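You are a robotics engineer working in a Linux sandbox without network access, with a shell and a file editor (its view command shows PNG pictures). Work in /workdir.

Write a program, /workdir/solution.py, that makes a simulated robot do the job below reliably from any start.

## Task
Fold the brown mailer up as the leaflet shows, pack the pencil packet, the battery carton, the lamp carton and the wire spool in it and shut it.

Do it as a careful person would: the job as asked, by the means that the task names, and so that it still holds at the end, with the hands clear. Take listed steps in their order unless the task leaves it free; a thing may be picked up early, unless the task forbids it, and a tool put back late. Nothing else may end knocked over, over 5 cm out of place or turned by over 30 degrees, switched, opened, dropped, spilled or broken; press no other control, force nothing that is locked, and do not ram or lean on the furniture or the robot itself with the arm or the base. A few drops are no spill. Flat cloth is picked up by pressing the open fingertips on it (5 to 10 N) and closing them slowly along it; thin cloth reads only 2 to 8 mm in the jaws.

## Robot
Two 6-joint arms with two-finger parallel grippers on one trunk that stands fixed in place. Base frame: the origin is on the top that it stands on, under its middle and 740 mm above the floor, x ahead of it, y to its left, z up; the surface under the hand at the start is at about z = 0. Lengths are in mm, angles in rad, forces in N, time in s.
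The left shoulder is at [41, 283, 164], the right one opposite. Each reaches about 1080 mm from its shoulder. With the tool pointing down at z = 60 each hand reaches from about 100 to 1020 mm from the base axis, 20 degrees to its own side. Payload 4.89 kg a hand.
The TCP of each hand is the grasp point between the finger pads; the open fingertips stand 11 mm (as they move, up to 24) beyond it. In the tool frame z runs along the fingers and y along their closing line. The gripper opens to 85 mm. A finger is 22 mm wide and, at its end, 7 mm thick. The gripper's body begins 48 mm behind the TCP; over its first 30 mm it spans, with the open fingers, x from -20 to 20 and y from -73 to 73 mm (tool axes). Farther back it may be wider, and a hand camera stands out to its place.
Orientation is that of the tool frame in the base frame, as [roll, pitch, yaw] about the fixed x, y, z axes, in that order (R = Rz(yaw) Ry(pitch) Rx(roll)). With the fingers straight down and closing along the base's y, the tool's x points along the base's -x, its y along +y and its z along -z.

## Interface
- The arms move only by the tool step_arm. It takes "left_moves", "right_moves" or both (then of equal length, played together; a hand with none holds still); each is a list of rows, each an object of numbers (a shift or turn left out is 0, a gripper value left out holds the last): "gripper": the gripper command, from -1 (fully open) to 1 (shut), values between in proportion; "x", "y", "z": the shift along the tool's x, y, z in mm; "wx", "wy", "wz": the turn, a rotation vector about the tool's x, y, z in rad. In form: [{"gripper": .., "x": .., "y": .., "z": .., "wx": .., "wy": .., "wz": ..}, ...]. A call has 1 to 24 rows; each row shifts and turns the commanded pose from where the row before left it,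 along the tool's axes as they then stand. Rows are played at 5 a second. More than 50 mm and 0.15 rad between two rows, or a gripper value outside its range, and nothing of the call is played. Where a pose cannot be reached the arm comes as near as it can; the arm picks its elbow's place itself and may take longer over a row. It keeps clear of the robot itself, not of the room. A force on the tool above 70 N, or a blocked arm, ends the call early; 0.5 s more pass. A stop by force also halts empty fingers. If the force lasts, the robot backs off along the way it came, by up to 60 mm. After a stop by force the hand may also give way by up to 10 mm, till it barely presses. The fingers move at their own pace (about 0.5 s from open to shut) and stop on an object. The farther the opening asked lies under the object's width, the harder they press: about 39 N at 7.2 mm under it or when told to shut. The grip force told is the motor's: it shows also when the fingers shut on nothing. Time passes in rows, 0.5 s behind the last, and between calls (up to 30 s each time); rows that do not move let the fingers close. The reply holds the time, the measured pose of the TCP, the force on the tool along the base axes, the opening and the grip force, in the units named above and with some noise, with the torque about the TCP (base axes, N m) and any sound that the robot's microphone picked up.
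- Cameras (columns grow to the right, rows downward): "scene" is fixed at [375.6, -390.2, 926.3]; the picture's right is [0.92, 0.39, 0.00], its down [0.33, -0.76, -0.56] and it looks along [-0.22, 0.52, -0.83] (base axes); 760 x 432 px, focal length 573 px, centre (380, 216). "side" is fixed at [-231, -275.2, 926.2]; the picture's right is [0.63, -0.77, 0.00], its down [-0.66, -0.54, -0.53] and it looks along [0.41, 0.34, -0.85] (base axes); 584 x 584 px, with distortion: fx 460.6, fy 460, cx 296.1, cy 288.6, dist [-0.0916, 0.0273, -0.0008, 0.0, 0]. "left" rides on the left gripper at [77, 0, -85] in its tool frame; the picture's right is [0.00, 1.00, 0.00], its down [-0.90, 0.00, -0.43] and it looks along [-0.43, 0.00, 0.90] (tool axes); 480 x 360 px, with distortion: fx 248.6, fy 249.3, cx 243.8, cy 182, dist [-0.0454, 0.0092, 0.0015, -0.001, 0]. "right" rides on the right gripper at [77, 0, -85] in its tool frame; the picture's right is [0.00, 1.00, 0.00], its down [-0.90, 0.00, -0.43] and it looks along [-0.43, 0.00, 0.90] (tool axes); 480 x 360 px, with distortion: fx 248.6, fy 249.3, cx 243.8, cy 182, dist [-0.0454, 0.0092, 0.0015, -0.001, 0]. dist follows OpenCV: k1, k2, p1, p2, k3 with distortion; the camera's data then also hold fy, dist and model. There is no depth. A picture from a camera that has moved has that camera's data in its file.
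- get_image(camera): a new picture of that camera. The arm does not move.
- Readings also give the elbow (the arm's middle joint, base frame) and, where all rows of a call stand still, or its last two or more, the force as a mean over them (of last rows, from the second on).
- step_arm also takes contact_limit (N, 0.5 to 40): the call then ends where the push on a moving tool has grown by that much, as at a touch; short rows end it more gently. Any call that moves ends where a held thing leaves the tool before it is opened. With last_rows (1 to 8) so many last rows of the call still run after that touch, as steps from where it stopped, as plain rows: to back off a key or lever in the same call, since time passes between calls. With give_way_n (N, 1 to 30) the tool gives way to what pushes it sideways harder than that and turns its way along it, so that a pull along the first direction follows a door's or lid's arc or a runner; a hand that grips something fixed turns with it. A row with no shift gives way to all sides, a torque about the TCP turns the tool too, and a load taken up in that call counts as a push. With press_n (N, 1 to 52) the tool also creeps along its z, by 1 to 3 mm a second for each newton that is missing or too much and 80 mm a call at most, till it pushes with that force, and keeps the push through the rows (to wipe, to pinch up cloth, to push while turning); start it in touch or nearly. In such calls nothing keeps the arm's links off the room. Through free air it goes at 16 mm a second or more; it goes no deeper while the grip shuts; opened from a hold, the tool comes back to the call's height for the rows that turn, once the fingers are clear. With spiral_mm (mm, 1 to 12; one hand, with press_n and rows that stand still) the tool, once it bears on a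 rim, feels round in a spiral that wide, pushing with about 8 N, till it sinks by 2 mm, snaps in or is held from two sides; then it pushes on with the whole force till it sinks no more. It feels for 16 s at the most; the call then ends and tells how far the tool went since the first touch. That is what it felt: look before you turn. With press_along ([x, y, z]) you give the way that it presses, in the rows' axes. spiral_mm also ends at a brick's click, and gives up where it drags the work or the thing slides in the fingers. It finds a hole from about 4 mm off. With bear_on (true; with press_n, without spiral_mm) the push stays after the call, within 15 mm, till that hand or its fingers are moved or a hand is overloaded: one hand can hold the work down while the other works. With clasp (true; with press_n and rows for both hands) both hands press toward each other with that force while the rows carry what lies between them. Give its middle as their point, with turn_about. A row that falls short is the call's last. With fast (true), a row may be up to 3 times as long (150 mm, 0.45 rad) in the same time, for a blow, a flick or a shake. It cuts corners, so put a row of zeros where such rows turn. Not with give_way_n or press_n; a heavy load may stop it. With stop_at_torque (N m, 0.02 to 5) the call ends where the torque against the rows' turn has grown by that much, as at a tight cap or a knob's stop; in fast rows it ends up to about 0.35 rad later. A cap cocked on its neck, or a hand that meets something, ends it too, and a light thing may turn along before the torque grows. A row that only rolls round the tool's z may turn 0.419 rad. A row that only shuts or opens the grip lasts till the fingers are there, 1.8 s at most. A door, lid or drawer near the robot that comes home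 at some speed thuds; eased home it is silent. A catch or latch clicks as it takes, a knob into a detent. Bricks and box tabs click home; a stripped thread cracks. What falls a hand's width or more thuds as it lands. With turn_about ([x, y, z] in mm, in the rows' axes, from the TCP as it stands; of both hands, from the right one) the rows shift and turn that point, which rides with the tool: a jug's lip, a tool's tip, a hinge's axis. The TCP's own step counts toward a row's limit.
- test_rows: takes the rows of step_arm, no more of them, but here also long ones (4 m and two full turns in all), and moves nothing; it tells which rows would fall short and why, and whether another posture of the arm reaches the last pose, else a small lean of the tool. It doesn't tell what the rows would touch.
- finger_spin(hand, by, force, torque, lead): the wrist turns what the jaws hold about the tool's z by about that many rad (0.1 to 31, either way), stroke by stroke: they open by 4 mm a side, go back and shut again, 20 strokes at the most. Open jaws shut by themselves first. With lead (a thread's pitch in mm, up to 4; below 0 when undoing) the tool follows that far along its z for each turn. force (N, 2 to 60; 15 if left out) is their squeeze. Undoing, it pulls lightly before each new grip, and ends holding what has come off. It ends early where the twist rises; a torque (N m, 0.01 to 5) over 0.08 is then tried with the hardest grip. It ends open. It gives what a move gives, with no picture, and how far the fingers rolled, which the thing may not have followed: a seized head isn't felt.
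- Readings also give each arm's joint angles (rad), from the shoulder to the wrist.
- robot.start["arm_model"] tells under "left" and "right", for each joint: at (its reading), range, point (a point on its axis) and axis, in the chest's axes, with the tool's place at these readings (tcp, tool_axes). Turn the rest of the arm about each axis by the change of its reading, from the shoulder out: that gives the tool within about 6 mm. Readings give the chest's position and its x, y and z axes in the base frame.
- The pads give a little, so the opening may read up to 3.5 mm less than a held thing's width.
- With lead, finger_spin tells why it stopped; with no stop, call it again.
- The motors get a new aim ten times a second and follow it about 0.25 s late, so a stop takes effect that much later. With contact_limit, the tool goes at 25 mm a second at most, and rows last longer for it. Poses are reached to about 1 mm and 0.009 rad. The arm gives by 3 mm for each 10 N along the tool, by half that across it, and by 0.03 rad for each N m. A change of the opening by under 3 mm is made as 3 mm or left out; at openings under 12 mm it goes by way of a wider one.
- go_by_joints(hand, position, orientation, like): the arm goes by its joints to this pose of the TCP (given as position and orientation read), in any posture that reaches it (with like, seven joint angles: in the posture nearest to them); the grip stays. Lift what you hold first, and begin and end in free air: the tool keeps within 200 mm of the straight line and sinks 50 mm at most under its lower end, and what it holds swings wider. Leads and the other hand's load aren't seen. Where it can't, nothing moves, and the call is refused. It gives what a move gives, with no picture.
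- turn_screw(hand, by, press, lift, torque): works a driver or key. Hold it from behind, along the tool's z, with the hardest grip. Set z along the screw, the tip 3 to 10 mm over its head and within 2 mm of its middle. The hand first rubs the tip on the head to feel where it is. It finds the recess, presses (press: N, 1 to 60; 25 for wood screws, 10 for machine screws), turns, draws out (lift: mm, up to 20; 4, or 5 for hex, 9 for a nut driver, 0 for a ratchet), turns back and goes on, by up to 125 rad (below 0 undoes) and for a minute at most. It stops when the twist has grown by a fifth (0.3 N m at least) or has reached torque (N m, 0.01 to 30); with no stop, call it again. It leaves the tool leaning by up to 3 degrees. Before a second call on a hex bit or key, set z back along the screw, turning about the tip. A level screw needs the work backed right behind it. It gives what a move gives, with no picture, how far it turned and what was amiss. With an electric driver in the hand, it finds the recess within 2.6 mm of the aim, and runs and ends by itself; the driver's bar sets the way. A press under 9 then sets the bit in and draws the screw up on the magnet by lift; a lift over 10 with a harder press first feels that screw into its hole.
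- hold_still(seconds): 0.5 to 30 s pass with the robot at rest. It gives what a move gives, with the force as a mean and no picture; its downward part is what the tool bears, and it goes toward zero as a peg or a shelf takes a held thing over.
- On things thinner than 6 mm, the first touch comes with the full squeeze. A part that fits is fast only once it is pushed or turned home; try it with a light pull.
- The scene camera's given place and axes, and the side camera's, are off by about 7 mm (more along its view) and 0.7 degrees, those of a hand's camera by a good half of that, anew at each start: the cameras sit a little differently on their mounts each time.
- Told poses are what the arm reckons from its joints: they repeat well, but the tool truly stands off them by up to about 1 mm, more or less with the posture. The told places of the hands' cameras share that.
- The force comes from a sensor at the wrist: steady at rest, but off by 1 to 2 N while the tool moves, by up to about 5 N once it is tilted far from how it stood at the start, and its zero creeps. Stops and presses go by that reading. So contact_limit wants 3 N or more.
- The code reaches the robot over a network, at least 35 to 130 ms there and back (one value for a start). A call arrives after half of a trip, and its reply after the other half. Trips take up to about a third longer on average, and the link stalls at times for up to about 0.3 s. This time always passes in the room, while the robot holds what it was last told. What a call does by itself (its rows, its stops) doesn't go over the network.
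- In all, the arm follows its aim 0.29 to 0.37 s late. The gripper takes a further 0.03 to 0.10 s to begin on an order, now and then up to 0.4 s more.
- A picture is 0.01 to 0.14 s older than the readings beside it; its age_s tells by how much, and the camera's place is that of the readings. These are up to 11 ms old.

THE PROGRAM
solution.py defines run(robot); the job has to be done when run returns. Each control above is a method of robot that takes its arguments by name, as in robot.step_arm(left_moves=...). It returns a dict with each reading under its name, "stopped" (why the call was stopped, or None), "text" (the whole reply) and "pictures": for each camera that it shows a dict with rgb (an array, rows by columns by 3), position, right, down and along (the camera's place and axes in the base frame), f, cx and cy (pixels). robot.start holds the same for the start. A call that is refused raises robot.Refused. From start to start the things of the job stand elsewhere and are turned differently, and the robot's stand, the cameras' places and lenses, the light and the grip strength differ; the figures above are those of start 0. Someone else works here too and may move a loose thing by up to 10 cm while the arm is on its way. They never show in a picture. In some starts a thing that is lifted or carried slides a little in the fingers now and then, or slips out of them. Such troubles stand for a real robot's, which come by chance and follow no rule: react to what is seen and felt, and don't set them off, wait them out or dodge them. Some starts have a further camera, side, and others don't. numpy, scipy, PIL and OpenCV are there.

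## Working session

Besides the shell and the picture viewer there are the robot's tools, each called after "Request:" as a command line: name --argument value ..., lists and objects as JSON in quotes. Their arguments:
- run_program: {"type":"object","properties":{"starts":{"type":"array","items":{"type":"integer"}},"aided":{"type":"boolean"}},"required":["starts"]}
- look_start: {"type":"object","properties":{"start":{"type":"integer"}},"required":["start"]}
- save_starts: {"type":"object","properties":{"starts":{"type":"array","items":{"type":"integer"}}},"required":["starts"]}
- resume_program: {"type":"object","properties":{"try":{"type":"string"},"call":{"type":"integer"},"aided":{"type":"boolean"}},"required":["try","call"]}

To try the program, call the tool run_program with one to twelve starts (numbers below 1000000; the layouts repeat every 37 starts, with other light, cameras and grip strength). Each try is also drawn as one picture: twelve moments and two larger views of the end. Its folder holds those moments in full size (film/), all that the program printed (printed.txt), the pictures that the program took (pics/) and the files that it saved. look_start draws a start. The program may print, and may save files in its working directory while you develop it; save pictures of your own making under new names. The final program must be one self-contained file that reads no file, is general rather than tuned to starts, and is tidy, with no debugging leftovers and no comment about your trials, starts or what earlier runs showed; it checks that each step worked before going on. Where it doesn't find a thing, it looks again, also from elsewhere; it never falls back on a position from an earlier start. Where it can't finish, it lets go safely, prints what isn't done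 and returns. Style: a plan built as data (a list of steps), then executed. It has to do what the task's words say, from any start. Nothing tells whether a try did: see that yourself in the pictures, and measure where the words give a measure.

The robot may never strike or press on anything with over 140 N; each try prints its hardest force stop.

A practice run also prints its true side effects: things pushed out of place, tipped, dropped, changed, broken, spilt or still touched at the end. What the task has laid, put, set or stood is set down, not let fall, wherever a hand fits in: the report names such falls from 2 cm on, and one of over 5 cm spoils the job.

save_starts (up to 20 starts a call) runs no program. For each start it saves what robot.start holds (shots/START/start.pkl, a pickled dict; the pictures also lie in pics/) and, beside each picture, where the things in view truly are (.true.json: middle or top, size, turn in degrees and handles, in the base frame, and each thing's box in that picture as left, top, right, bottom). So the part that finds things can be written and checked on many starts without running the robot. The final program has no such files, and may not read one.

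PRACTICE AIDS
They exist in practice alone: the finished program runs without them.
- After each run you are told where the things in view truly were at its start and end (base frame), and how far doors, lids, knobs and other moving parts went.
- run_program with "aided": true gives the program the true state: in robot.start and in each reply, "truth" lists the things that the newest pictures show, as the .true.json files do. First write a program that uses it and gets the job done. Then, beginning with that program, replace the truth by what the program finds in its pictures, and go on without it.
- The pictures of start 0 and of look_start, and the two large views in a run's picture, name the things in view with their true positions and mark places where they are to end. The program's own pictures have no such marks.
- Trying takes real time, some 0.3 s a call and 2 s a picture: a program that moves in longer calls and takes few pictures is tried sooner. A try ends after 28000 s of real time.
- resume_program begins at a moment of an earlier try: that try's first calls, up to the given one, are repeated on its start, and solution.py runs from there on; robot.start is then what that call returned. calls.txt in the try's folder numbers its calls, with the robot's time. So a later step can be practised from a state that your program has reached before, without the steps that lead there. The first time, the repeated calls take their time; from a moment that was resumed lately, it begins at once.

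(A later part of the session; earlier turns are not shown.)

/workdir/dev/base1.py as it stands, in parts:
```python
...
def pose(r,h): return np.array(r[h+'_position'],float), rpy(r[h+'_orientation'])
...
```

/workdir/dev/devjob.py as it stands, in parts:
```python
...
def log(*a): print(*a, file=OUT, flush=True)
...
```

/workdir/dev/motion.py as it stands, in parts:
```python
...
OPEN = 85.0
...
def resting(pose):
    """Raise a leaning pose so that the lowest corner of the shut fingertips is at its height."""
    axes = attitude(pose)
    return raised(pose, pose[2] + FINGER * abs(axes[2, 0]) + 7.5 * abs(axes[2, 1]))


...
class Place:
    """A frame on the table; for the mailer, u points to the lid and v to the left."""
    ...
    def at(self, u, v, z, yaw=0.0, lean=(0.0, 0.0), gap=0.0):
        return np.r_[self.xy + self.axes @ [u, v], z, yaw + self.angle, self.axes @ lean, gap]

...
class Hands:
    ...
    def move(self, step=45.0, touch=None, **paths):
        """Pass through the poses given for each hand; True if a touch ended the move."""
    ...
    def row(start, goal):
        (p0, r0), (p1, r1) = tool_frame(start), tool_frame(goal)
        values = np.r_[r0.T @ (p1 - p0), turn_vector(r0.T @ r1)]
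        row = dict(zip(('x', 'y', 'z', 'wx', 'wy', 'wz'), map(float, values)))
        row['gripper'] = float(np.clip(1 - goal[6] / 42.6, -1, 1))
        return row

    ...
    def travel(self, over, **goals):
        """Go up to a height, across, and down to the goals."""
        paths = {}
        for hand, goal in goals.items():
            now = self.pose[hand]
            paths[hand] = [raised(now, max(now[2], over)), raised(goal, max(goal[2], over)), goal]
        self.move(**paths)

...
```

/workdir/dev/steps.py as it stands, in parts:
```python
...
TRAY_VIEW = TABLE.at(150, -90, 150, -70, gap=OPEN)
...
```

```bash
cd /workdir/dev; cat sight.py
```

```text
# ---------------------------------------------------------------- shapes

def both_sides(half):
    return half + [(u, -v) for u, v in half[::-1]]


def crease_of(outline):
    """A point on a panel's crease, and the axis about which the panel rises."""
    first, last = np.array(outline[0]), np.array(outline[-1])
    along = (last - first) / np.linalg.norm(last - first)
    out = np.mean(outline, axis=0) - first
    return np.r_[first, 0], np.r_[along, 0] * np.sign(along[0] * out[1] - along[1] * out[0])


def prism(outline, height):
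    return np.array([(u, v, z) for z in (-height / 2, height / 2) for u, v in outline], float)


def block(length, width, height):
    return prism(both_sides([(-length / 2, width / 2), (length / 2, width / 2)]), height)


def disc(diameter, height):
    return prism([diameter / 2 * unit(angle) for angle in range(0, 360, 24)], height)


# Each panel's parent and outline (u, v) in the flat blank; the outline begins and ends on the panel's crease.
MIDDLE_PANELS = [
    ('base', None, [(-59.3, 98.2), (59.3, 98.2)]),
    ('front wall', 'base', [(-59.3, 94.5), (-120.5, 94.5)]),
    ('back wall', 'base', [(59.3, 94.5), (122.4, 94.5)]),
    ('lid', 'back wall', [(122.4, 86.7), (236, 86.7)]),
    ('tuck flap', 'lid', [(236, 81.2), (269, 81.2), (277.5, 79.5), (284.5, 74.7), (289.2, 67.6), (290.9, 59)])]
EAR = [(62, 94.5), (62, 146), (64, 148.3), (104, 148.3), (116.8, 124.5), (118.6, 94.5)]
SIDE_PANELS = [
    ('front ear', 'front wall', [(-u, v) for u, v in EAR]),
    ('back ear', 'back wall', EAR),
    ('wing', 'lid', [(124.5, 87), (126.5, 99), (139, 116.3), (156.5, 130.3), (174, 139.4), (209.5, 139.4), (228.4, 87)]),
    ('outer wall', 'base', [(-59.6, 98.2), (-59.6, 161), (59.6, 161), (59.6, 98.2)]),
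    ('wall top', '{} outer wall', [(-55.2, 161), (-55.2, 168.5), (55.2, 168.5), (55.2, 161)]),
    ('inner wall', '{} wall top', [(-55.2, 168.5), (-52.7, 227.4), (52.7, 227.4), (55.2, 168.5)]),
    ('front tab', '{} inner wall', [(-41.5, 227.4), (-41, 230.2), (-21, 230.2), (-20.5, 227.4)]),
    ('back tab', '{} inner wall', [(20.5, 227.4), (21, 230.2), (41, 230.2), (41.5, 227.4)])]
PANELS = {name: (parent, both_sides(half)) for name, parent, half in MIDDLE_PANELS}
PANELS.update({f'{hand} {name}': (parent.format(hand), [(u, SIDE[hand] * v) for u, v in outline])
               for hand in HANDS for name, parent, outline in SIDE_PANELS})
CREASES = {name: crease_of(outline) for name, (_, outline) in PANELS.items()}
SLABS = {name: prism(outline, 3.0) for name, (_, outline) in PANELS.items()}
PADS = [block(20.6, 2, 36.5) + (0, side * 42.85, -7.25) for side in (1, -1)]      # black faces of the open fingers

# The things to be packed: size, range of hue, least saturation, and the width of print (pixels) that is bridged.
Thing = namedtuple('Thing', 'size hues saturation print')
THINGS = {'pencil packet': Thing((94, 32, 17), (33, 58), 0.7, 7),
          'battery carton': Thing((53, 30, 19), (200, 250), 0.5, 5),
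          'lamp carton': Thing((60, 36, 18), (85, 170), 0.33, 5),
          'wire spool': Thing((40, 40, 19), (345, 371), 0.62, 1)}
SPOOL_LABEL = disc(32, 0.1) + (0, 0, 9.5)


def panel_frames(place, folds):
    """For each panel, the matrix and the shift that take it from the flat blank to where it is."""
    frames = {'base': (turn([0, 0, place.angle]), np.r_[place.xy, 1.5])}
    for name, (parent, _) in PANELS.items():
        if parent:
            hinge, axis = CREASES[name]
            matrix, shift = frames[parent]
            fold = turn(axis * folds.get(name, 0.0))
            frames[name] = matrix @ fold, shift + matrix @ (hinge - fold @ hinge)
    return frames


def mailer_solids(place, folds):
    return [SLABS[name] @ matrix.T + shift for name, (matrix, shift) in panel_frames(place, folds).items()]


# ---------------------------------------------------------------- pictures

CARD_COLOUR = np.float32([0.68, 0.57, 0.435])      # as a share of the table's white


def sample(image, points):
    rows = points.reshape(-1, points.shape[-2], 2).astype(np.float32)
    return cv2.remap(image, rows, None, cv2.INTER_LINEAR).reshape(points.shape[:-1] + image.shape[2:])


def warmth(rgb):
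    return (rgb[..., 0] - rgb[..., 2]) / (rgb[..., 0] + rgb[..., 2] + 1e-3)


def white_of(pictures):
    """The colour that a camera gives the table, told from that of the card, which is never overexposed."""
    rgb = np.vstack([picture['rgb'] for picture in pictures]).astype(np.float32)
    rgb = rgb[(rgb[..., 0] > 70) & (np.abs(warmth(rgb) - 0.15) < 0.35)]
    levels = (360 * (warmth(rgb) + 0.2)).astype(np.uint8)
    brown = levels > cv2.threshold(levels[None], 0, 1, cv2.THRESH_OTSU)[0]
    return np.median(rgb[brown], axis=0) / CARD_COLOUR


class View:
    """A picture of a hand's camera, with the distortion and the colour cast taken out.

    The mount is the shift and turn by which the camera sits off its told place."""

    def __init__(self, picture, white, mount):
        self.focal = np.array([picture['f'], picture.get('fy', picture['f'])])
        self.centre = np.array([picture['cx'], picture['cy']])
        self.position = np.array(picture['position'])
        self.axes = np.array([picture[name] for name in ('right', 'down', 'along')])
        self.mount = mount
        lens = np.vstack([np.c_[np.diag(self.focal), self.centre], [0, 0, 1]])
        rgb = cv2.undistort(picture['rgb'], lens, np.array(picture.get('dist', np.zeros(5)), float)).astype(np.float32)
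        self.rgb = cv2.GaussianBlur(rgb, (0, 0), 0.6) / white

    def project(self, points, mount=None):
        mount = self.mount if mount is None else mount
        seen = (points - self.position) @ (turn(mount[3:]) @ self.axes).T + mount[:3]
        return self.centre + self.focal * seen[..., :2] / np.maximum(seen[..., 2:], 10)

    def meet(self, pixels, z):
        """Where the rays of pixels meet a level."""
        axes = turn(self.mount[3:]) @ self.axes
        eye = self.position - self.mount[:3] @ axes
        rays = (pixels - self.centre) / self.focal @ axes[:2] + axes[2]
        return eye + rays * ((z - eye[2]) / rays[..., 2])[..., None]

    def card(self):
        """About 1 where the picture shows card, -1 where it shows the table, and 0 where something else."""
        marks = warmth(self.rgb) / 0.11 - 1.2
        return marks * ((self.rgb[..., 0] > 0.22) & (np.abs(marks) < 2.3))

    def black(self):
        return (0.38 - self.rgb.mean(axis=2)) / 0.2

    def patches(self, thing):
        """Outlines of the largest areas in a thing's colour."""
        hue, saturation, _ = cv2.split(cv2.cvtColor(self.rgb + 0.015, cv2.COLOR_RGB2HSV))
        mask = (thing.hues[0] < hue) & (hue < thing.hues[1]) | (hue + 360 < thing.hues[1])
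        mask = cv2.medianBlur((mask & (saturation > thing.saturation)).astype(np.uint8), 3)
        mask = cv2.erode(cv2.dilate(mask, np.ones((thing.print + 2,) * 2)), np.ones((thing.print,) * 2))
        outlines = sorted(cv2.findContours(mask, cv2.RETR_EXTERNAL, cv2.CHAIN_APPROX_SIMPLE)[0], key=cv2.contourArea)
        return [cv2.convexHull(outline)[:, 0] for outline in outlines[-3:] if cv2.contourArea(outline) > 150]


def silhouette(solids, spacing=4.0):
    """Points along the common outline of convex solids, given by their corners in a picture.

    Gives each point's weights over all the corners, and its outward normal."""
    corners = np.vstack(solids)
    weights, normals, hulls, first = [], [], [], 0
    for solid in solids:
        ring = first + cv2.convexHull(solid.astype(np.float32), returnPoints=False).ravel()
        first += len(solid)
        sides = corners[np.roll(ring, -1)] - corners[ring]
        lengths = np.linalg.norm(sides, axis=1)
        outward = sides[:, ::-1] * (1, -1) / (lengths[:, None] + 1e-9)
        hulls.append((outward, np.sum(outward * corners[ring], axis=1)))
        for start, end, length, normal in zip(ring, np.roll(ring, -1), lengths, outward):
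            count = min(round(length / spacing), 80)
            rows = np.zeros((count, len(corners)))
            rows[:, end] = (np.arange(count) + 0.5) / max(count, 1)
            rows[:, start] = 1 - rows[:, end]
            weights.append(rows)
            normals.append(np.tile(normal, (count, 1)))
    weights, normals = np.vstack(weights), np.vstack(normals)
    probes = np.stack([weights @ corners + out * normals for out in (1.5, 4)])
    free = np.all([((probes @ outward.T - limits).max(axis=2) > 0).all(axis=0) for outward, limits in hulls], axis=0)
    if not free.any():
        raise Trouble('what is looked for lies out of sight')
    return weights[free], normals[free]


def find_edges(marks, points, normals, reach):
    """How far out along each normal the marks step from 1 to -1 (nan if nowhere), and whether the spot is in view."""
    steps = np.arange(-reach - 3, reach + 3.1, 0.5)
    profile = sample(marks, points[:, None] + steps[:, None] * normals[:, None])
    drop = cv2.filter2D(np.clip(profile, -1.2, 1.2), -1, np.r_[np.ones(6), 0, -np.ones(6)][None] / 6)[:, 6:-6]
    best = np.argmax(drop - 0.15 * np.abs(steps[6:-6]) / reach, axis=1)
    rows = np.arange(len(points))
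    near = profile[rows[:, None], best[:, None] + np.arange(13)]
    inside, between, outside = (part.mean(axis=1) for part in np.split(near, [3, 10], axis=1))
    offsets = steps[6 + best] + 3.5 * (between - (inside + outside) / 2) / np.maximum(inside - outside, 0.5)
    clear = (drop[rows, best] > 1.0) & (inside > 0.3) & (outside < -0.2)
    middle = len(steps) // 2
    return np.where(clear, offsets, np.nan), clear | (profile[:, [middle - 5, middle + 5]] != 0).all(axis=1)


class Fit:
    """Adjusts values till the solids that draw(values) gives for each picture fill the areas marked in it.

    support counts the points of their outline that lie on an edge, and share is their part of those in view."""

    def __init__(self, draw, pictures, start, spread, reaches=(10, 6, 4, 3, 2)):
        start, spread = np.array(start, float), np.array(spread, float)
        self.values = start.copy()
        for reach in reaches:
            offsets, slopes, in_view = self.compare(draw, pictures, reach)
            step = np.zeros(len(start))
            for _ in range(8):
                trusted = slopes * 0.5 / (1 + ((offsets - step @ slopes) / (0.3 * reach)) ** 2)
                stiffness = trusted @ slopes.T + np.diag(spread ** -2)
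                step = np.linalg.solve(stiffness, trusted @ offsets + (start - self.values) / spread ** 2)
            self.values += step
        self.doubt = np.sqrt(np.diag(np.linalg.inv(stiffness)))
        self.support = int(np.sum(np.abs(offsets - step @ slopes) < 1.5))
        self.share = self.support / max(in_view, 1)

    def compare(self, draw, pictures, reach):
        """Offsets of the edges found from the outline, how the outline moves with each value, and points in view."""
        nudged = [draw(self.values + 0.01 * change) for change in np.eye(len(self.values))]
        offsets, slopes, in_view = [], [], 0
        for index, solids in enumerate(draw(self.values)):
            weights, normals = silhouette(solids)
            corners = np.vstack(solids)
            found, visible = find_edges(pictures[index], weights @ corners, normals, reach)
            offsets.append(found)
            in_view += visible.sum()
            slopes.append([np.sum(weights @ (np.vstack(moved[index]) - corners) * normals, axis=1) / 0.01
                           for moved in nudged])
        offsets = np.concatenate(offsets)
        return offsets[np.isfinite(offsets)], np.hstack(slopes)[:, np.isfinite(offsets)], in_view


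def search(views, guess, folds, reach, swing):
    """The place, within a reach and a swing of a guess, at which the mailer's outline best parts card from table."""
    solids = mailer_solids(guess, folds)
    bands = (-18, -7, 7, 18)
    probes = []
    for view in views:
        drawn = [view.project(solid) for solid in solids]
        weights, normals = silhouette(drawn, 12 * len(views) ** 0.5)
        pixels, heights = weights @ np.vstack(drawn), weights @ np.vstack(solids)[:, 2]
        points = np.vstack([view.meet(pixels + band * normals, heights) for band in bands])
        probes.append((view, np.clip(view.card(), -0.7, 0.7), (points - (*guess.xy, 0)) @ turn([0, 0, guess.angle]),
                       -np.repeat(np.sign(bands), len(pixels))))
    for reach, step, swing, turn_step in ((reach, 10, swing, 5), (8, 2, 4, 1)):
        grid = np.arange(-reach, reach + 1, step)
        spots = np.stack(np.meshgrid(grid + guess.xy[0], grid + guess.xy[1], 0), axis=-1).reshape(-1, 1, 3)
        angles = guess.angle + np.arange(-swing, swing + 1, turn_step)
        scores = [sum(sample(marks, view.project(spots + points @ turn([0, 0, angle]).T)) @ signs
                      for view, marks, points, signs in probes) for angle in angles]
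        best, spot = np.unravel_index(np.argmax(scores), np.shape(scores))
        guess = Place(*spots[spot, 0, :2], wrap(angles[best]))
    return guess


def fit_mailer(view, guess, folds, loose=()):
    """Fit the mailer's place and folds, starting from a guess; the loose folds may be far from theirs."""
    def draw(values):
        solids = mailer_solids(Place(*values[:3]), dict(zip(folds, values[3:])))
        return [[view.project(solid) for solid in solids]]

    spread = [15 if name in loose else 1 if 'wall' in name and angle in (0, 90) else 5 for name, angle in folds.items()]
    return Fit(draw, [view.card()], [*guess.xy, guess.angle, *folds.values()], [10, 10, 4, *spread])


def fit_cameras(views, pads, guess):
    """Fit both cameras' mounts and the flat blank's place to several views of the blank and of the open fingers."""
    flat = [(view, slice(3 + 6 * index, 9 + 6 * index), pads[hand])
            for index, hand in enumerate(HANDS) for view in views[hand]]

    def draw(values):
        blank = mailer_solids(Place(*values[:3]), {})
        return ([[view.project(solid, values[mount]) for solid in blank] for view, mount, _ in flat] +
                [[view.project(view.position + pad @ view.axes, values[mount]) for pad in own] for view, mount, own in flat])

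    return Fit(draw, [view.card() for view, _, _ in flat] + [view.black() for view, _, _ in flat],
               [*guess.xy, guess.angle] + [0] * 12, [30, 30, 10] + [4, 4, 7, 0.3, 0.3, 0.3] * 2, (20, 14, 10, 6, 4, 3, 2, 2))


def cut_edge_angle(view, place, folds, name):
    """The fold at which a standing panel's cut edge follows the dark line that it makes; None if there is no line."""
    light = np.log(view.rgb[..., 0] + 0.05)
    lines = cv2.morphologyEx(light, cv2.MORPH_BLACKHAT, np.ones((9, 9))) * (cv2.blur(warmth(view.rgb), (3, 3)) > 0.15)
    lines = cv2.GaussianBlur(lines, (0, 0), 1.5)
    outline = np.array(PANELS[name][1])
    edge = np.vstack([np.linspace(start, end, int(np.linalg.norm(end - start) / 2), endpoint=False)
                      for start, end in zip(outline, outline[1:])])
    angles, scores = np.arange(-25, 125, 2), []
    for angle in angles:
        matrix, shift = panel_frames(place, {**folds, name: angle})[name]
        darkness = np.sort(sample(lines, view.project(edge @ matrix[:, :2].T + shift)[None])[0])
        scores.append(np.minimum(darkness[len(edge) // 2:], 0.4).mean())
    return float(angles[np.argmax(scores)]) if max(scores) > 0.05 else None


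Found = namedtuple('Found', 'place z size share')


def find_thing(view, name, z, near=None):
    """Where a thing is whose underside is at about this height, lying flat or on its side; None if it is not seen.

    Given a place that it is near to, the thing is taken to lie flat there."""
    thing, found = THINGS[name], []
    length, width, height = thing.size
    sizes = [thing.size] if near or length == width else [thing.size, (length, height, width)]
    for patch in view.patches(thing):
        marks = cv2.GaussianBlur(cv2.fillConvexPoly(np.full(view.rgb.shape[:2], -1, np.float32), patch, 1), (0, 0), 0.8)
        for size in sizes:
            solid = SPOOL_LABEL if length == width else block(*size)
            middle = z + size[2] / 2
            level = view.meet(patch, middle + solid[:, 2].mean())[:, :2]
            centre, sides, angle = cv2.minAreaRect(level.astype(np.float32))
            start = [*near.xy, middle, near.angle] if near else [*centre, middle, angle + 90 * (sides[1] > sides[0])]

            def draw(values):
                blurred = solid * (1 + values[4] / np.array(size))
                return [[view.project(blurred @ turn([0, 0, values[3]]).T + values[:3])]]

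            fit = Fit(draw, [marks], start + [0], [10, 10, 0.5, 0.01 if length == width else 10, 0.6], (16, 10, 6, 4, 3, 2))
            x, y, middle, angle, _ = fit.values
            share = fit.support / len(silhouette(draw(fit.values)[0])[0]) - 0.2 * (size != thing.size)
            found.append(Found(Place(x, y, angle), middle - size[2] / 2, size, share))
    return max((item for item in found if item.share > 0.35), key=lambda item: item.share, default=None)


# ---------------------------------------------------------------- what is known of the work

def overhead(box, hand):
    if hand == 'left':
        return TABLE.at(345, 205, 262, -90)
    return TABLE.at(215, 150, 280, 0, (15, 0), OPEN)


def beside(box, hand):
    return box.at(8, SIDE[hand] * 145, 170, 0, (4, 0))


def over_floor(box, hand):
    return box.at(0, SIDE[hand] * 60, 175, 0, (4, 0), OPEN)


def over_lid(box, hand):
    return box.at(70, SIDE[hand] * 120, 250, 0, (0, 0), 40)


def from_behind(box, hand):
    return box.at(20, 0, 115, -SIDE[hand] * 175, (10, 0), OPEN)


class Job:
    """The hands, their cameras, and where the mailer and the packed things were last seen."""

    def __init__(self, robot):
        self.robot = robot
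        self.hands = Hands(robot)
        self.cameras = {}
        self.box = None
        self.folds = {name: 0.0 for name in PANELS if name != 'base' and 'tab' not in name}
        self.packed = {}

    def picture(self, hand):
        """A picture of a hand's camera, once the hand has come to rest."""
        self.hands.settle(hand)
        return self.robot.get_image(camera=hand)['pictures'][hand]

    def view(self, hand):
        return View(self.picture(hand), *self.cameras[hand])

    def look(self, hand, vantage=beside, changed=None):
        """Find the mailer anew, and with it the folds that should have changed to the given angles; gives the view."""
        changed = changed or {}
        states = [{**self.folds, **{name: share * angle + (1 - share) * self.folds[name] for name, angle in changed.items()}}
                  for share in ((1, 0.5, 0) if changed else (1,))]
        pose = vantage(self.box, hand)
        for _ in range(4):
            self.hands.travel(110, **{hand: pose})
            view = self.view(hand)
            guesses = self.box, search([view], self.box, states[0], 110, 35)
            fits = [fit_mailer(view, guess, folds, changed) for guess in guesses for folds in states]
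            fit = next(fit for fit in fits if fit.support >= 0.95 * max(rival.support for rival in fits))
            if fit.share < 0.45 or fit.support < 50 or fit.doubt[:2].max() > 2:
                pose = with_gap(raised(pose + (-25, -20 * SIDE[hand], 0, 0, 0, 0, 0), 280), OPEN)
                continue
            self.box = Place(*fit.values[:3])
            self.folds.update((name, angle) for name, angle in zip(self.folds, fit.values[3:]) if name in changed)
            if np.linalg.norm(vantage(self.box, hand)[:2] - pose[:2]) < 25 or vantage is overhead:
                return view
            pose = vantage(self.box, hand)
        raise Trouble('the mailer was not found')

    def confirm(self, hand, vantage=beside):
        """Make sure that the mailer is still where the other hand took hold of it."""
        box = self.box
        self.look(hand, vantage)
        if self.box.distance(box) > 10 or abs(self.box.angle - box.angle) > 6:
            raise Trouble('the mailer has moved')

    def check(self, hand, vantage, folds):
        """Look at folds, given with their least and their usual angle; gives those that fall short."""
        view = self.look(hand, vantage, {name: usual for name, (_, usual) in folds.items()})
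        for name, (_, usual) in folds.items():
            if name.endswith(('ear', 'wing', 'flap')) and self.folds['back wall'] > 45 and self.folds['lid'] < 45:
                self.folds[name] = cut_edge_angle(view, self.box, self.folds, name) or self.folds[name]
            elif usual == 90 and abs(self.folds[name] - usual) < 4:
                self.folds[name] = usual
        return [f'the {name} stands at {self.folds[name]:.0f} degrees'
                for name, (least, _) in folds.items() if self.folds[name] < least]

    def find_packed(self):
        """Look into the box and note what lies in it."""
        view = self.look('left', over_floor)
        things = {name: find_thing(view, name, 3) for name in THINGS}
        self.packed = {name: thing for name, thing in things.items()
                       if thing and (np.abs(self.box.local(thing.place.xy)) < (52, 85)).all()}
```

```bash
cd /workdir/dev; ./mk final; tail -5 ../solution.py; cp ../solution.py old/final_v1.py; sed -n 300,316p steps.py
```

```text
            for hand in HANDS:
                attempt(job, job.hands.let_go, hand)
            print('Not done: ' + '; '.join(step.what for step in PLAN[index:]) + '.')
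            return
    print('The mailer is folded, packed and shut.')
    out, z = point + gap / 2 * unit(-lean)
    share = np.interp(outer, [15, 70], [0, 1])
    return box.at(PALM_SPOT * share, side * (98.2 + out), z + 1.2 * share, -side * yaw, (-7 * share, side * lean), gap)


RAISING = [(0, 56, 47, 14, 0, 90), (0, 60, 42, 22, 0, 90), (0, 64, 36, 28, 0, 90), (0, 68, 26, 28, 0, 90),
           (15, 83, 25, 28, 0, 90), (30, 98, 24, 28, 0, 90), (42, 110, 24, 28, 0, 45), (55, 121, 24, 28, 0),
           (70, 135, 27, 28, 0), (84, 146, 31, 26, 0), (90, 154, 32, 20, 0),
           (90, 156, 32, 18, 14), (90, 158, 32, 18, 27), (90, 162, 32, 18, 39), (90, 176, 32, 18), (90, 194, 33, 16)]
SINKING = [(90, 207, 40, 12), (90, 218, 45, 8), (90, 230, 49, 3), (90, 240, 52, 0)]


def raise_side(job, hand):
    """Lift the side wall's end, sweep the outer wall upright and lay the inner wall over the ears."""
    hands, side = job.hands, SIDE[hand]
    shift = rub_up(hands, hand, job.box.shifted(0, side * 168.5, side * 90), 60, -180 * side, 8, 40, 50)
    job.box = job.box.shifted(0, side * shift)
```

Request:
run_program --starts '[85,79,81]'

```text
start 85: the program ran to its end; ended at 917 s after 531 calls; force stops 0; side effects: none; picture: runs/106_start85/film.png
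truly, at the start (base frame, mm): brown mailer middle [124.0, 176.0, 2.0], turned -77.0 degrees; pencil packet middle [217.0, -166.0, 13.0], turned -87.0 degrees; brown mailer inside top [128.0, 177.0, 3.0], turned -77.0 degrees; battery carton middle [155.0, -154.0, 14.0], turned -95.0 degrees; lamp carton middle [92.0, -176.0, 13.0], turned -84.0 degrees; wire spool middle [27.0, -158.0, 14.0], turned -90.0 degrees; mailer leaflet middle [562.0, 111.0, 133.0], turned -105.0 degrees; calculator middle [620.0, -475.0, 10.0], turned -102.0 degrees; orange t-shirt middle [359.0, -441.0, 39.0], its own corners (two of the hem, then the upper outer ends) [[419.0, -417.0, 5.0], [368.0, -464.0, 5.0], [251.0, -430.0, 5.0], [334.0, -402.0, 5.0]], the middle of its top edge [343.0, -419.0, 80.0], 17% lying open; brown mailer tuck flap middle [382.0, 235.0, 2.0], turned to -0.0 degrees (shut 90.0, open 0.0); shirt tub middle [340.0, -455.0, 35.0], turned 0.0 degrees; brown mailer right lid wing middle [325.0, 109.0, 2.0], turned to 0.0 degrees (shut 90.0, open 0.0); brown mailer lid middle [299.0, 216.0, 2.0], turned to -0.0 degrees (shut 90.0, open 0.0); brown mailer left lid wing middle [275.0, 324.0, 2.0], turned to 0.0 degrees (shut 90.0, open 0.0); brown mailer right back ear middle [239.0, 78.0, 2.0], turned to 0.0 degrees (shut 90.0, open 0.0)
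truly, at the end (base frame, mm): brown mailer middle [276.0, 104.0, 2.0], turned -97.0 degrees; pencil packet middle [286.0, 164.0, 12.0], turned -5.0 degrees; brown mailer inside top [280.0, 104.0, 3.0], turned -97.0 degrees; battery carton middle [294.0, 42.0, 13.0], turned 0.0 degrees; lamp carton middle [298.0, 110.0, 12.0], turned -7.0 degrees; wire spool middle [249.0, 81.0, 13.0], turned -109.0 degrees; brown mailer right wall top middle [265.0, 10.0, 65.0], turned to 82.2 degrees (shut 90.0, open 0.0); brown mailer left wall top middle [287.0, 199.0, 65.0], turned to 80.5 degrees (shut 90.0, open 0.0); brown mailer right back ear middle [297.0, 6.0, 31.0], turned to 89.5 degrees (shut 90.0, open 0.0); brown mailer right lid wing middle [266.0, 17.0, 39.0], turned to 89.1 degrees (shut 90.0, open 0.0); brown mailer right outer wall middle [264.0, 6.0, 33.0], turned to 89.6 degrees (shut 90.0, open 0.0); brown mailer right inner wall middle [265.0, 13.0, 34.0], turned to 97.1 degrees (shut 90.0, open 0.0); brown mailer left back ear middle [319.0, 195.0, 31.0], turned to 89.5 degrees (shut 90.0, open 0.0); brown mailer left outer wall middle [288.0, 202.0, 33.0], turned to 89.6 degrees (shut 90.0, open 0.0); brown mailer left lid wing middle [287.0, 191.0, 39.0], turned to 89.2 degrees (shut 90.0, open 0.0); brown mailer left inner wall middle [287.0, 195.0, 35.0], turned to 98.8 degrees (shut 90.0, open 0.0)
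truly, parts that move: brown mailer tuck flap turns from 90 (shut) to 0 (open) degrees: -0 at the start, -41.9 to 116.9 on the way, 88.3 at the end; brown mailer right lid wing turns from 90 (shut) to 0 (open) degrees: 0 at the start, -0.1 to 172 on the way, 89.1 at the end; brown mailer lid turns from 90 (shut) to 0 (open) degrees: -0 at the start, -60.9 to 91.2 on the way, 91.2 at the end; brown mailer left lid wing turns from 90 (shut) to 0 (open) degrees: 0 at the start, -0.6 to 172 on the way, 89.2 at the end; brown mailer right back ear turns from 90 (shut) to 0 (open) degrees: 0 at the start, -28.4 to 158.4 on the way, 89.5 at the end; brown mailer back wall turns from 90 (shut) to 0 (open) degrees: -0 at the start, -0.1 to 148 on the way, 91.1 at the end; brown mailer left back ear turns from 90 (shut) to 0 (open) degrees: 0 at the start, -28.4 to 172 on the way, 89.5 at the end; brown mailer right inner wall turns from 90 (shut) to 0 (open) degrees: 0 at the start, 0 to 136.3 on the way, 97.1 at the end
The mailer is folded, packed and shut.

start 79: the program ran to its end; ended at 941 s after 558 calls; force stops 0; side effects: none; picture: runs/106_start79/film.png
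truly, at the start (base frame, mm): brown mailer middle [92.0, 197.0, 2.0], turned -116.0 degrees; pencil packet middle [227.0, -154.0, 13.0], turned -87.0 degrees; brown mailer inside top [96.0, 195.0, 3.0], turned -116.0 degrees; battery carton middle [165.0, -142.0, 14.0], turned -95.0 degrees; lamp carton middle [102.0, -164.0, 13.0], turned -84.0 degrees; wire spool middle [37.0, -146.0, 14.0], turned -90.0 degrees; mailer leaflet middle [536.0, 100.0, 133.0], turned -81.0 degrees; calculator middle [620.0, -475.0, 10.0], turned -102.0 degrees; orange t-shirt middle [359.0, -441.0, 39.0], its own corners (two of the hem, then the upper outer ends) [[419.0, -417.0, 5.0], [368.0, -464.0, 5.0], [251.0, -431.0, 5.0], [334.0, -402.0, 5.0]], the middle of its top edge [343.0, -419.0, 80.0], 17% lying open; brown mailer left lid wing middle [302.0, 217.0, 2.0], turned to 0.0 degrees (shut 90.0, open 0.0); brown mailer tuck flap middle [329.0, 80.0, 2.0], turned to -0.0 degrees (shut 90.0, open 0.0); shirt tub middle [340.0, -455.0, 35.0], turned 0.0 degrees
truly, at the end (base frame, mm): brown mailer middle [268.0, 105.0, 2.0], turned -98.0 degrees; pencil packet middle [283.0, 161.0, 12.0], turned -7.0 degrees; brown mailer inside top [272.0, 104.0, 3.0], turned -98.0 degrees; battery carton middle [286.0, 47.0, 13.0], turned 1.0 degrees; lamp carton middle [293.0, 107.0, 12.0], turned -8.0 degrees; wire spool middle [243.0, 82.0, 13.0], turned -107.0 degrees; brown mailer right wall top middle [255.0, 10.0, 65.0], turned to 84.8 degrees (shut 90.0, open 0.0); brown mailer left wall top middle [281.0, 199.0, 65.0], turned to 84.5 degrees (shut 90.0, open 0.0); brown mailer right back ear middle [287.0, 6.0, 31.0], turned to 89.5 degrees (shut 90.0, open 0.0); brown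 mailer right lid wing middle [257.0, 18.0, 39.0], turned to 89.1 degrees (shut 90.0, open 0.0); brown mailer right outer wall middle [255.0, 7.0, 33.0], turned to 89.6 degrees (shut 90.0, open 0.0); brown mailer right inner wall middle [256.0, 14.0, 34.0], turned to 94.5 degrees (shut 90.0, open 0.0); brown mailer left back ear middle [313.0, 195.0, 31.0], turned to 89.5 degrees (shut 90.0, open 0.0); brown mailer left outer wall middle [281.0, 202.0, 33.0], turned to 89.6 degrees (shut 90.0, open 0.0); brown mailer left lid wing middle [280.0, 191.0, 39.0], turned to 89.1 degrees (shut 90.0, open 0.0); brown mailer left inner wall middle [280.0, 195.0, 34.0], turned to 94.8 degrees (shut 90.0, open 0.0)
truly, parts that move: brown mailer left lid wing turns from 90 (shut) to 0 (open) degrees: 0 at the start, -0.7 to 172 on the way, 89.1 at the end; brown mailer tuck flap turns from 90 (shut) to 0 (open) degrees: -0 at the start, -42.2 to 116.9 on the way, 88.5 at the end; brown mailer left back ear turns from 90 (shut) to 0 (open) degrees: 0 at the start, -26.8 to 172 on the way, 89.5 at the end; brown mailer lid turns from 90 (shut) to 0 (open) degrees: -0 at the start, -60 to 91.1 on the way, 91.1 at the end; brown mailer right lid wing turns from 90 (shut) to 0 (open) degrees: 0 at the start, -2.1 to 172 on the way, 89.1 at the end; brown mailer left inner wall turns from 90 (shut) to 0 (open) degrees: 0 at the start, 0 to 135.4 on the way, 94.8 at the end; brown mailer back wall turns from 90 (shut) to 0 (open) degrees: -0 at the start, -0 to 147.3 on the way, 91.2 at the end; brown mailer left wall top turns from 90 (shut) to 0 (open) degrees: 0 at the start, -0.2 to 86.3 on the way, 84.5 at the end
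While trying to pack the wire spool: the left fingers shut to 0 mm.
The mailer is folded, packed and shut.

start 81: the program ran to its end; ended at 957 s after 531 calls; force stops 0; side effects: none; picture: runs/106_start81/film.png
truly, at the start (base frame, mm): brown mailer middle [95.0, 180.0, 2.0], turned -89.0 degrees; pencil packet middle [232.0, -182.0, 13.0], turned -86.0 degrees; brown mailer inside top [99.0, 180.0, 3.0], turned -89.0 degrees; battery carton middle [169.0, -171.0, 14.0], turned -94.0 degrees; lamp carton middle [107.0, -194.0, 13.0], turned -83.0 degrees; wire spool middle [41.0, -177.0, 14.0], turned -89.0 degrees; mailer leaflet middle [561.0, 144.0, 133.0], turned -84.0 degrees; calculator middle [620.0, -475.0, 10.0], turned -102.0 degrees; orange t-shirt middle [359.0, -441.0, 39.0], its own corners (two of the hem, then the upper outer ends) [[419.0, -417.0, 5.0], [368.0, -464.0, 5.0], [251.0, -430.0, 5.0], [334.0, -402.0, 5.0]], the middle of its top edge [343.0, -419.0, 80.0], 17% lying open; grey work board middle [555.0, 155.0, 700.0], turned -90.0 degrees; shirt tub middle [340.0, -455.0, 35.0], turned 0.0 degrees; brown mailer tuck flap middle [359.0, 187.0, 2.0], turned to -0.0 degrees (shut 90.0, open 0.0); brown mailer right lid wing middle [278.0, 75.0, 2.0], turned to 0.0 degrees (shut 90.0, open 0.0); brown mailer lid middle [274.0, 185.0, 2.0], turned to -0.0 degrees (shut 90.0, open 0.0)
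truly, at the end (base frame, mm): brown mailer middle [275.0, 105.0, 2.0], turned -96.0 degrees; pencil packet middle [286.0, 161.0, 12.0], turned -6.0 degrees; brown mailer inside top [279.0, 105.0, 3.0], turned -96.0 degrees; battery carton middle [294.0, 47.0, 13.0], turned 2.0 degrees; lamp carton middle [299.0, 107.0, 12.0], turned -7.0 degrees; wire spool middle [249.0, 81.0, 13.0], turned -105.0 degrees; brown mailer right wall top middle [265.0, 11.0, 65.0], turned to 84.7 degrees (shut 90.0, open 0.0); brown mailer left wall top middle [286.0, 200.0, 65.0], turned to 89.0 degrees (shut 90.0, open 0.0); brown mailer right back ear middle [297.0, 7.0, 31.0], turned to 89.5 degrees (shut 90.0, open 0.0); brown mailer right lid wing middle [266.0, 19.0, 39.0], turned to 89.2 degrees (shut 90.0, open 0.0); brown mailer right outer wall middle [265.0, 7.0, 33.0], turned to 89.6 degrees (shut 90.0, open 0.0); brown mailer right inner wall middle [265.0, 15.0, 34.0], turned to 94.7 degrees (shut 90.0, open 0.0); brown mailer left back ear middle [318.0, 196.0, 31.0], turned to 89.5 degrees (shut 90.0, open 0.0); brown mailer left outer wall middle [286.0, 203.0, 33.0], turned to 89.6 degrees (shut 90.0, open 0.0); brown mailer left lid wing middle [286.0, 192.0, 39.0], turned to 89.3 degrees (shut 90.0, open 0.0); brown mailer left inner wall middle [286.0, 196.0, 34.0], turned to 90.3 degrees (shut 90.0, open 0.0)
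truly, parts that move: brown mailer tuck flap turns from 90 (shut) to 0 (open) degrees: -0 at the start, -42 to 117.4 on the way, 88.3 at the end; brown mailer right lid wing turns from 90 (shut) to 0 (open) degrees: 0 at the start, 0 to 172 on the way, 89.2 at the end; brown mailer lid turns from 90 (shut) to 0 (open) degrees: -0 at the start, -60.4 to 91.2 on the way, 91.2 at the end; brown mailer left lid wing turns from 90 (shut) to 0 (open) degrees: 0 at the start, -0.8 to 172 on the way, 89.3 at the end; brown mailer left back ear turns from 90 (shut) to 0 (open) degrees: 0 at the start, -27.2 to 172 on the way, 89.5 at the end; brown mailer back wall turns from 90 (shut) to 0 (open) degrees: -0 at the start, -0.1 to 147.4 on the way, 91.1 at the end; brown mailer right back ear turns from 90 (shut) to 0 (open) degrees: 0 at the start, -27.2 to 159 on the way, 89.5 at the end; brown mailer left outer wall turns from 90 (shut) to 0 (open) degrees: -0 at the start, -0 to 90.5 on the way, 89.6 at the end
The mailer is folded, packed and shut.
```

View /workdir/runs/106_start79/film.png

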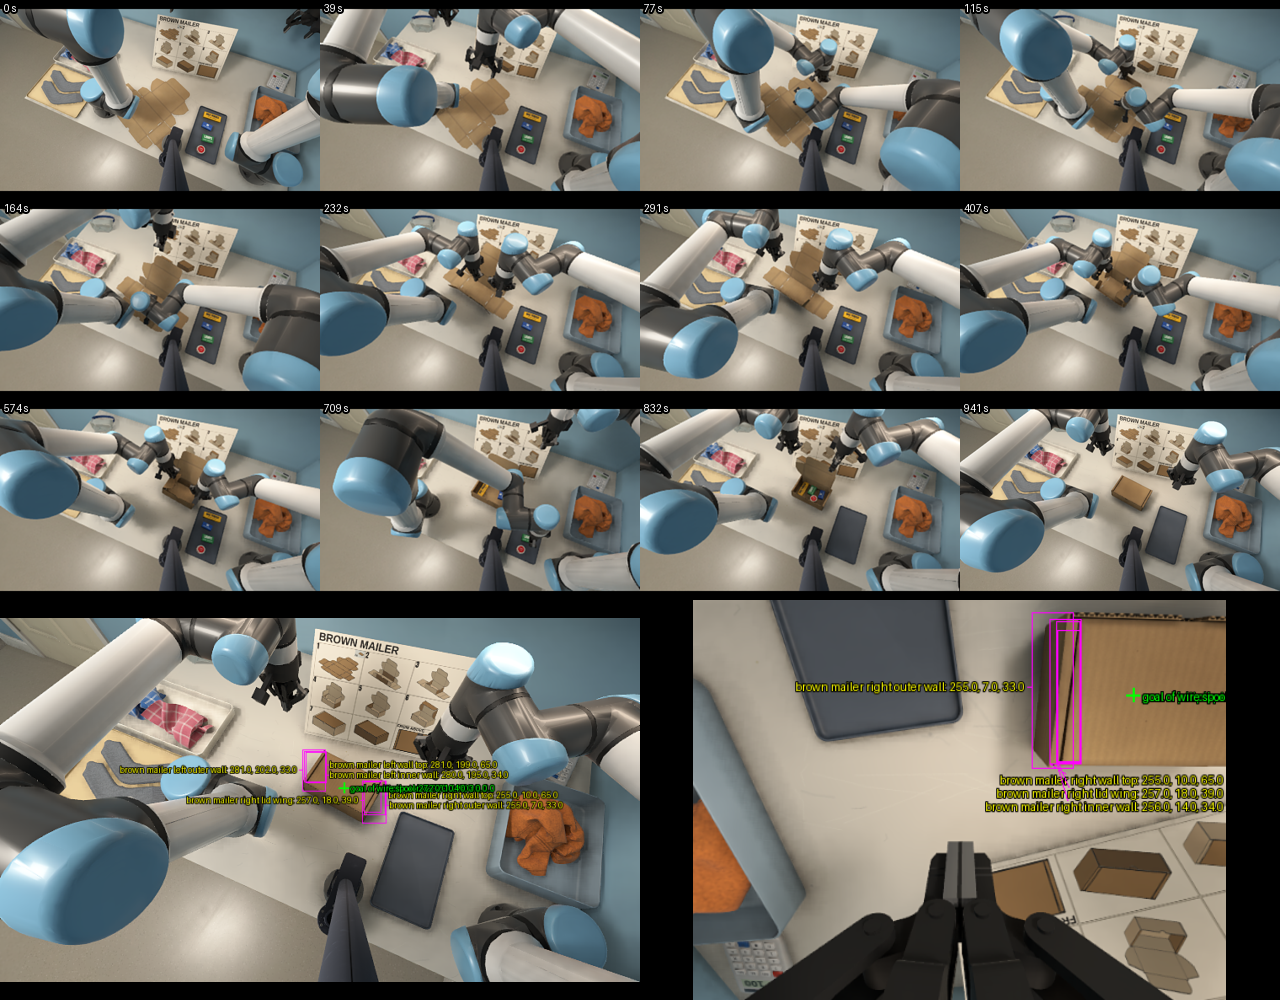

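```bash
cd /workdir/dev; cat devjob.py; ls ../runs/106_start79 ../runs/106_start79/pics | head -80
```

```text
# ================================================================ dev wrapper
import pickle, time, traceback
np.set_printoptions(suppress=True, linewidth=200, precision=1)


class Counter:
    def __init__(self, robot): self._r = robot; self.calls = 0; self.start = robot.start; self.Refused = robot.Refused; self.truth = robot.start.get('truth', []); self.last = None; self.fmax = 0; self.sounds = []; self.qmax = [0, 0]
    def __getattr__(self, name):
        f = getattr(self._r, name)
        def call(*a, **k):
            self.calls += 1
            r = self.last = f(*a, **k)
            before = {t['name']: t for t in self.truth}; self.truth = r.get('truth', self.truth)
            if 'left_force' in r:
                self.fmax = max(self.fmax, *[np.linalg.norm(r[h + '_force']) for h in HANDS])
                self.qmax = np.maximum(self.qmax, [r[h + '_joint angles'][3] for h in HANDS])
                if r['stopped']: log('   STOP', self.calls, r['stopped'][:60])
                self.sounds += re.findall(r'heard: ([^\n.]*)', r['text'])
            return r
        return call


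OUT = None
def log(*a): print(*a, file=OUT, flush=True)
def short(n): return ''.join(w[0] for w in n.replace('lid wing', 'wing').split())
def truth_of(job):
    T = {t['name']: t for t in job.robot.truth}; m = T.get('brown mailer')
    b = Place(*m['centre'][:2], wrap(m['yaw'] + 90)) if m else None
    F = {n[13:].replace('lid wing', 'wing'): t['now'] for n, t in T.items() if 'now' in t and 'mailer' in n}
    for n, t in T.items():
        if n.endswith(' ear') and b and n.split()[-2] + ' wall' not in F:
            up = np.array(t['axis']) * np.sign(t['axis'][2]); F[n.split()[-2] + ' wall'] = np.degrees(np.arccos(np.clip(up[:2] @ b.axes[:, 0] * (1 if 'back' in n else -1), -1, 1)))
    return b, F, T
def note(job, text):
    b, F, T = truth_of(job); h = job.hands
    log('   %.0f' % h.reading['clock'], text, '(%.0f %.0f|%.0f)' % (*b.xy, b.angle) if b else '', *['%s=%.0f' % (short(n), a) for n, a in F.items() if abs(a) > .5 and not ('w' in n and abs(a - 90) < 6)], *['%s%s' % (k[0].upper(), np.round(h.force(k)).astype(int)) for k in HANDS], 'w%.0f/%.0f' % (h.opening('left'), h.opening('right')))


def dev_run(robot, state=None, until=None, before=None):
    global OUT, Fit, print_
    OUT = open('log.txt', 'w'); robot = Counter(robot); job = Job(robot); first = 0; job.tag = ''
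    if state:
        st = pickle.loads(bytes.fromhex(state)); first = st['next']; robot.calls = st['calls']
        job.box = st['box'] and Place(*st['box']); job.folds = st['folds']; job.cameras = st['cameras']; job.packed = {n: Found(Place(*p), *rest) for n, (p, *rest) in st['packed'].items()}
        job.hands.__dict__.update(st['hands'])
    picture, look, fm, ft = job.picture, job.look, fit_mailer, find_thing
    def pic(hand):
        was = job.hands.pose[hand]; p = picture(hand); drift = (job.hands.measured(hand) - was)[:6]
        if np.abs(drift).max() > 1.3: log('   DRIFT', hand, drift)
        pickle.dump(dict(pictures={hand: p}, truth=robot.truth, camera=job.cameras.get(hand), guess=job.box and (*job.box.xy, job.box.angle), believed=dict(job.folds)), open('%03d_%s_%s.pkl' % (robot.calls, hand[0], job.tag), 'wb'))
        return p
    fits = []
    def fit_m(*a): fits.append(fm(*a)); return fits[-1]
    def lk(hand, vantage=beside, changed=None):
        was = job.box; fits.clear()
        try: return look(hand, vantage, changed)
        finally:
            b, F, T = truth_of(job); f = max(fits[-6 if changed else -2:], key=lambda f: f.support) if fits else None
            if f: log('   look', robot.calls, hand[0], vantage.__name__, '(%.0f %.0f|%.0f)' % (*job.box.xy, job.box.angle), 'moved', np.r_[was.local(job.box.xy), job.box.angle - was.angle], 'err', b and np.r_[b.local(job.box.xy), job.box.angle - b.angle], 'n%d/%.2f x%d' % (f.support, f.share, len(fits)), *['%s=%.0f' % (short(n), job.folds[n]) for n in changed or ()])
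    def find_t(view, name, z, near=None):
        g = ft(view, name, z, near); t = truth_of(job)[2].get(name)
        if g and (z > 3.5): log('   thing', robot.calls, name[:4], np.r_[g.place.xy, g.z, g.place.angle], '%.2f' % g.share, g.size[1], 'err', t and np.r_[g.place.xy - t['centre'][:2], g.z + g.size[2] / 2 - t['centre'][2]], 'off', near and near.local(g.place.xy))
        return g
    job.picture, job.look = pic, lk; globals().update(fit_mailer=fit_m, find_thing=find_t, JOB=job)
    inner = attempt
    def att(job, action, *args):
        def wrapped(*a):
            try: return action(*a)
            except (Trouble, robot.Refused) as e:
                log('TROUBLE', robot.calls, e, [(f.name, f.lineno) for f in traceback.extract_tb(e.__traceback__)[1:4]], (job.hands.reading['stopped'] or re.sub(r'\n(left|right|chest|clock).*', '', job.hands.reading['text']))[:300]); note(job, 'at trouble'); raise
        r = inner(job, wrapped, *args)
        if r: log('FAULT', r)
        return r
    globals()['attempt'] = att
    W = open('watch.txt', 'w'); mv = job.hands.move
    def move(*a, **k):
        try: return mv(*a, **k)
        finally:
            b, F, T = truth_of(job); h = job.hands; box = job.box or TABLE; fr = traceback.extract_stack(limit=3); fn = fr[1].name if fr[1].name not in ('travel', 'lift', 'set_gap') else fr[0].name
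            print(robot.calls, job.tag, fn[:9], *['%s%s' % (x[0].upper(), np.r_[box.local(h.measured(x)), h.measured(x)[2]]) for x in k if x in HANDS], *['F%s' % (np.r_[box.axes.T @ h.force(x)[:2], h.force(x)[2]].round().astype(int)) for x in HANDS], 'w%.0f/%.0f' % (h.opening('left'), h.opening('right')), b and np.r_[box.local(b.xy), b.angle - box.angle].round().astype(int), *['%s=%.*f' % (short(n), n in ('front wall', 'back wall'), a) for n, a in sorted(F.items())], file=W, flush=True)
    job.hands.move = move
    if before: before(job)
    for index, step in list(enumerate(PLAN))[first:until]:
        job.tag = 's%02d' % index; robot.fmax = 0; robot.sounds = []; robot.qmax = [0, 0]
        ok = carry_out(job, step); b, F, T = truth_of(job)
        log('S%02d' % index, 'ok' if ok else 'FAILED', step.what, 'call', robot.calls, 't%.0f F%.0f' % (job.hands.reading['clock'], robot.fmax), 'q%.2f' % max(robot.qmax) * (max(robot.qmax) > 2.7 and 1 or 0), *['%s=%.0f/%s' % (short(n), job.folds[n], '%.0f' % F[n] if n in F else '-') for n in step.folds or ()], *robot.sounds,
            *(['%s%s' % (n[:3], np.r_[job.box.local(t.place.xy), wrap(t.place.angle - job.box.angle, 180)].round().astype(int)) for n, t in job.packed.items()] if step.action in (pack, spread, check_packed) else []))
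        h = job.hands
        open('s%02d.state' % index, 'w').write(pickle.dumps(dict(next=index + 1, calls=robot.calls, box=job.box and (*job.box.xy, job.box.angle), folds=job.folds, cameras=job.cameras, packed={n: ((*t.place.xy, t.place.angle), *t[1:]) for n, t in job.packed.items()},
            hands=dict(pose=h.pose, pressing=h.pressing, strength=h.strength, clicks=h.clicks, carrying=h.carrying)), 2).hex())
        if not ok:
            for hand in HANDS: attempt(job, job.hands.let_go, hand)
            break
    return job
../runs/106_start79:
calls.txt
film
film.png
pics
printed.txt
solution.py

../runs/106_start79/pics:
000_left.json
000_left.png
000_right.json
000_right.png
000_scene.json
000_scene.png
000_side.json
000_side.png
008_left.json
008_left.png
012_left.json
012_left.png
015_left.json
015_left.png
023_right.json
023_right.png
027_right.json
027_right.png
031_right.json
031_right.png
036_right.json
036_right.png
047_right.json
047_right.png
056_left.json
056_left.png
083_left.json
083_left.png
109_left.json
109_left.png
121_left.json
121_left.png
131_right.json
131_right.png
169_right.json
169_right.png
172_right.json
172_right.png
181_right.json
181_right.png
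190_right.json
190_right.png
199_right.json
199_right.png
203_left.json
203_left.png
210_left.json
210_left.png
219_left.json
219_left.png
228_left.json
228_left.png
232_right.json
232_right.png
239_right.json
239_right.png
311_right.json
311_right.png
315_left.json
315_left.png
324_left.json
324_left.png
331_left.json
331_left.png
337_left.json
337_left.png
395_left.json
395_left.png
402_left.json
402_left.png
409_left.json
```

```bash
cd /workdir/dev; cat > extra.py <<'EOF'
def BEFORE(job):
    hands = job.hands
    hands.travel(130, left=job.box.at(-80, 0, 130, gap=OPEN)); hands.move(left=[TRAY_VIEW])
    def test(*poses):
        track = [hands.pose['left'], *poses]
        return job.robot.test_rows(left_moves=[hands.row(a, b) for a, b in zip(track, track[1:])])['text']
    def hold(x, y, angle, lean, z=8, gap=52): return resting(Place(x, y, angle).at(0, 0, z, 0, lean, gap))
    def ok(x, y, angle, lean): return 'short' not in test(hold(x, y, angle, lean, 110), hold(x, y, angle, lean))
    for x, y in [(30, -215), (-5, -165), (15, -105), (250, -160)]: log(x, y, test(hold(x, y, 20, (20, 0), 110), hold(x, y, 20, (20, 0)))[:330])
    log('spool')
    for y in (-100, -130, -165, -195, -225):
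        log(y, *['%d:%s' % (x, '|'.join(''.join('#' if ok(x, y, a, (l, 0)) else '.' for a in (-40, -10, 20, 45, 70)) for l in (20, 30))) for x in (-10, 20, 50, 80)])
    log('lamp')
    for y in (-115, -145, -175, -205):
        log(y, *['%d:%s' % (x, '|'.join(''.join('#' if ok(x, y, a, (-9, s * r)) else '.' for r in (0, 8, 16)) for a, s in ((-85, 1), (95, -1)))) for x in (0, 25, 50, 80)])
EOF
./mk dev 103_start47 s15 16
```

```text
S15 ok slide the box to the tray call 356 t637 F14 
```

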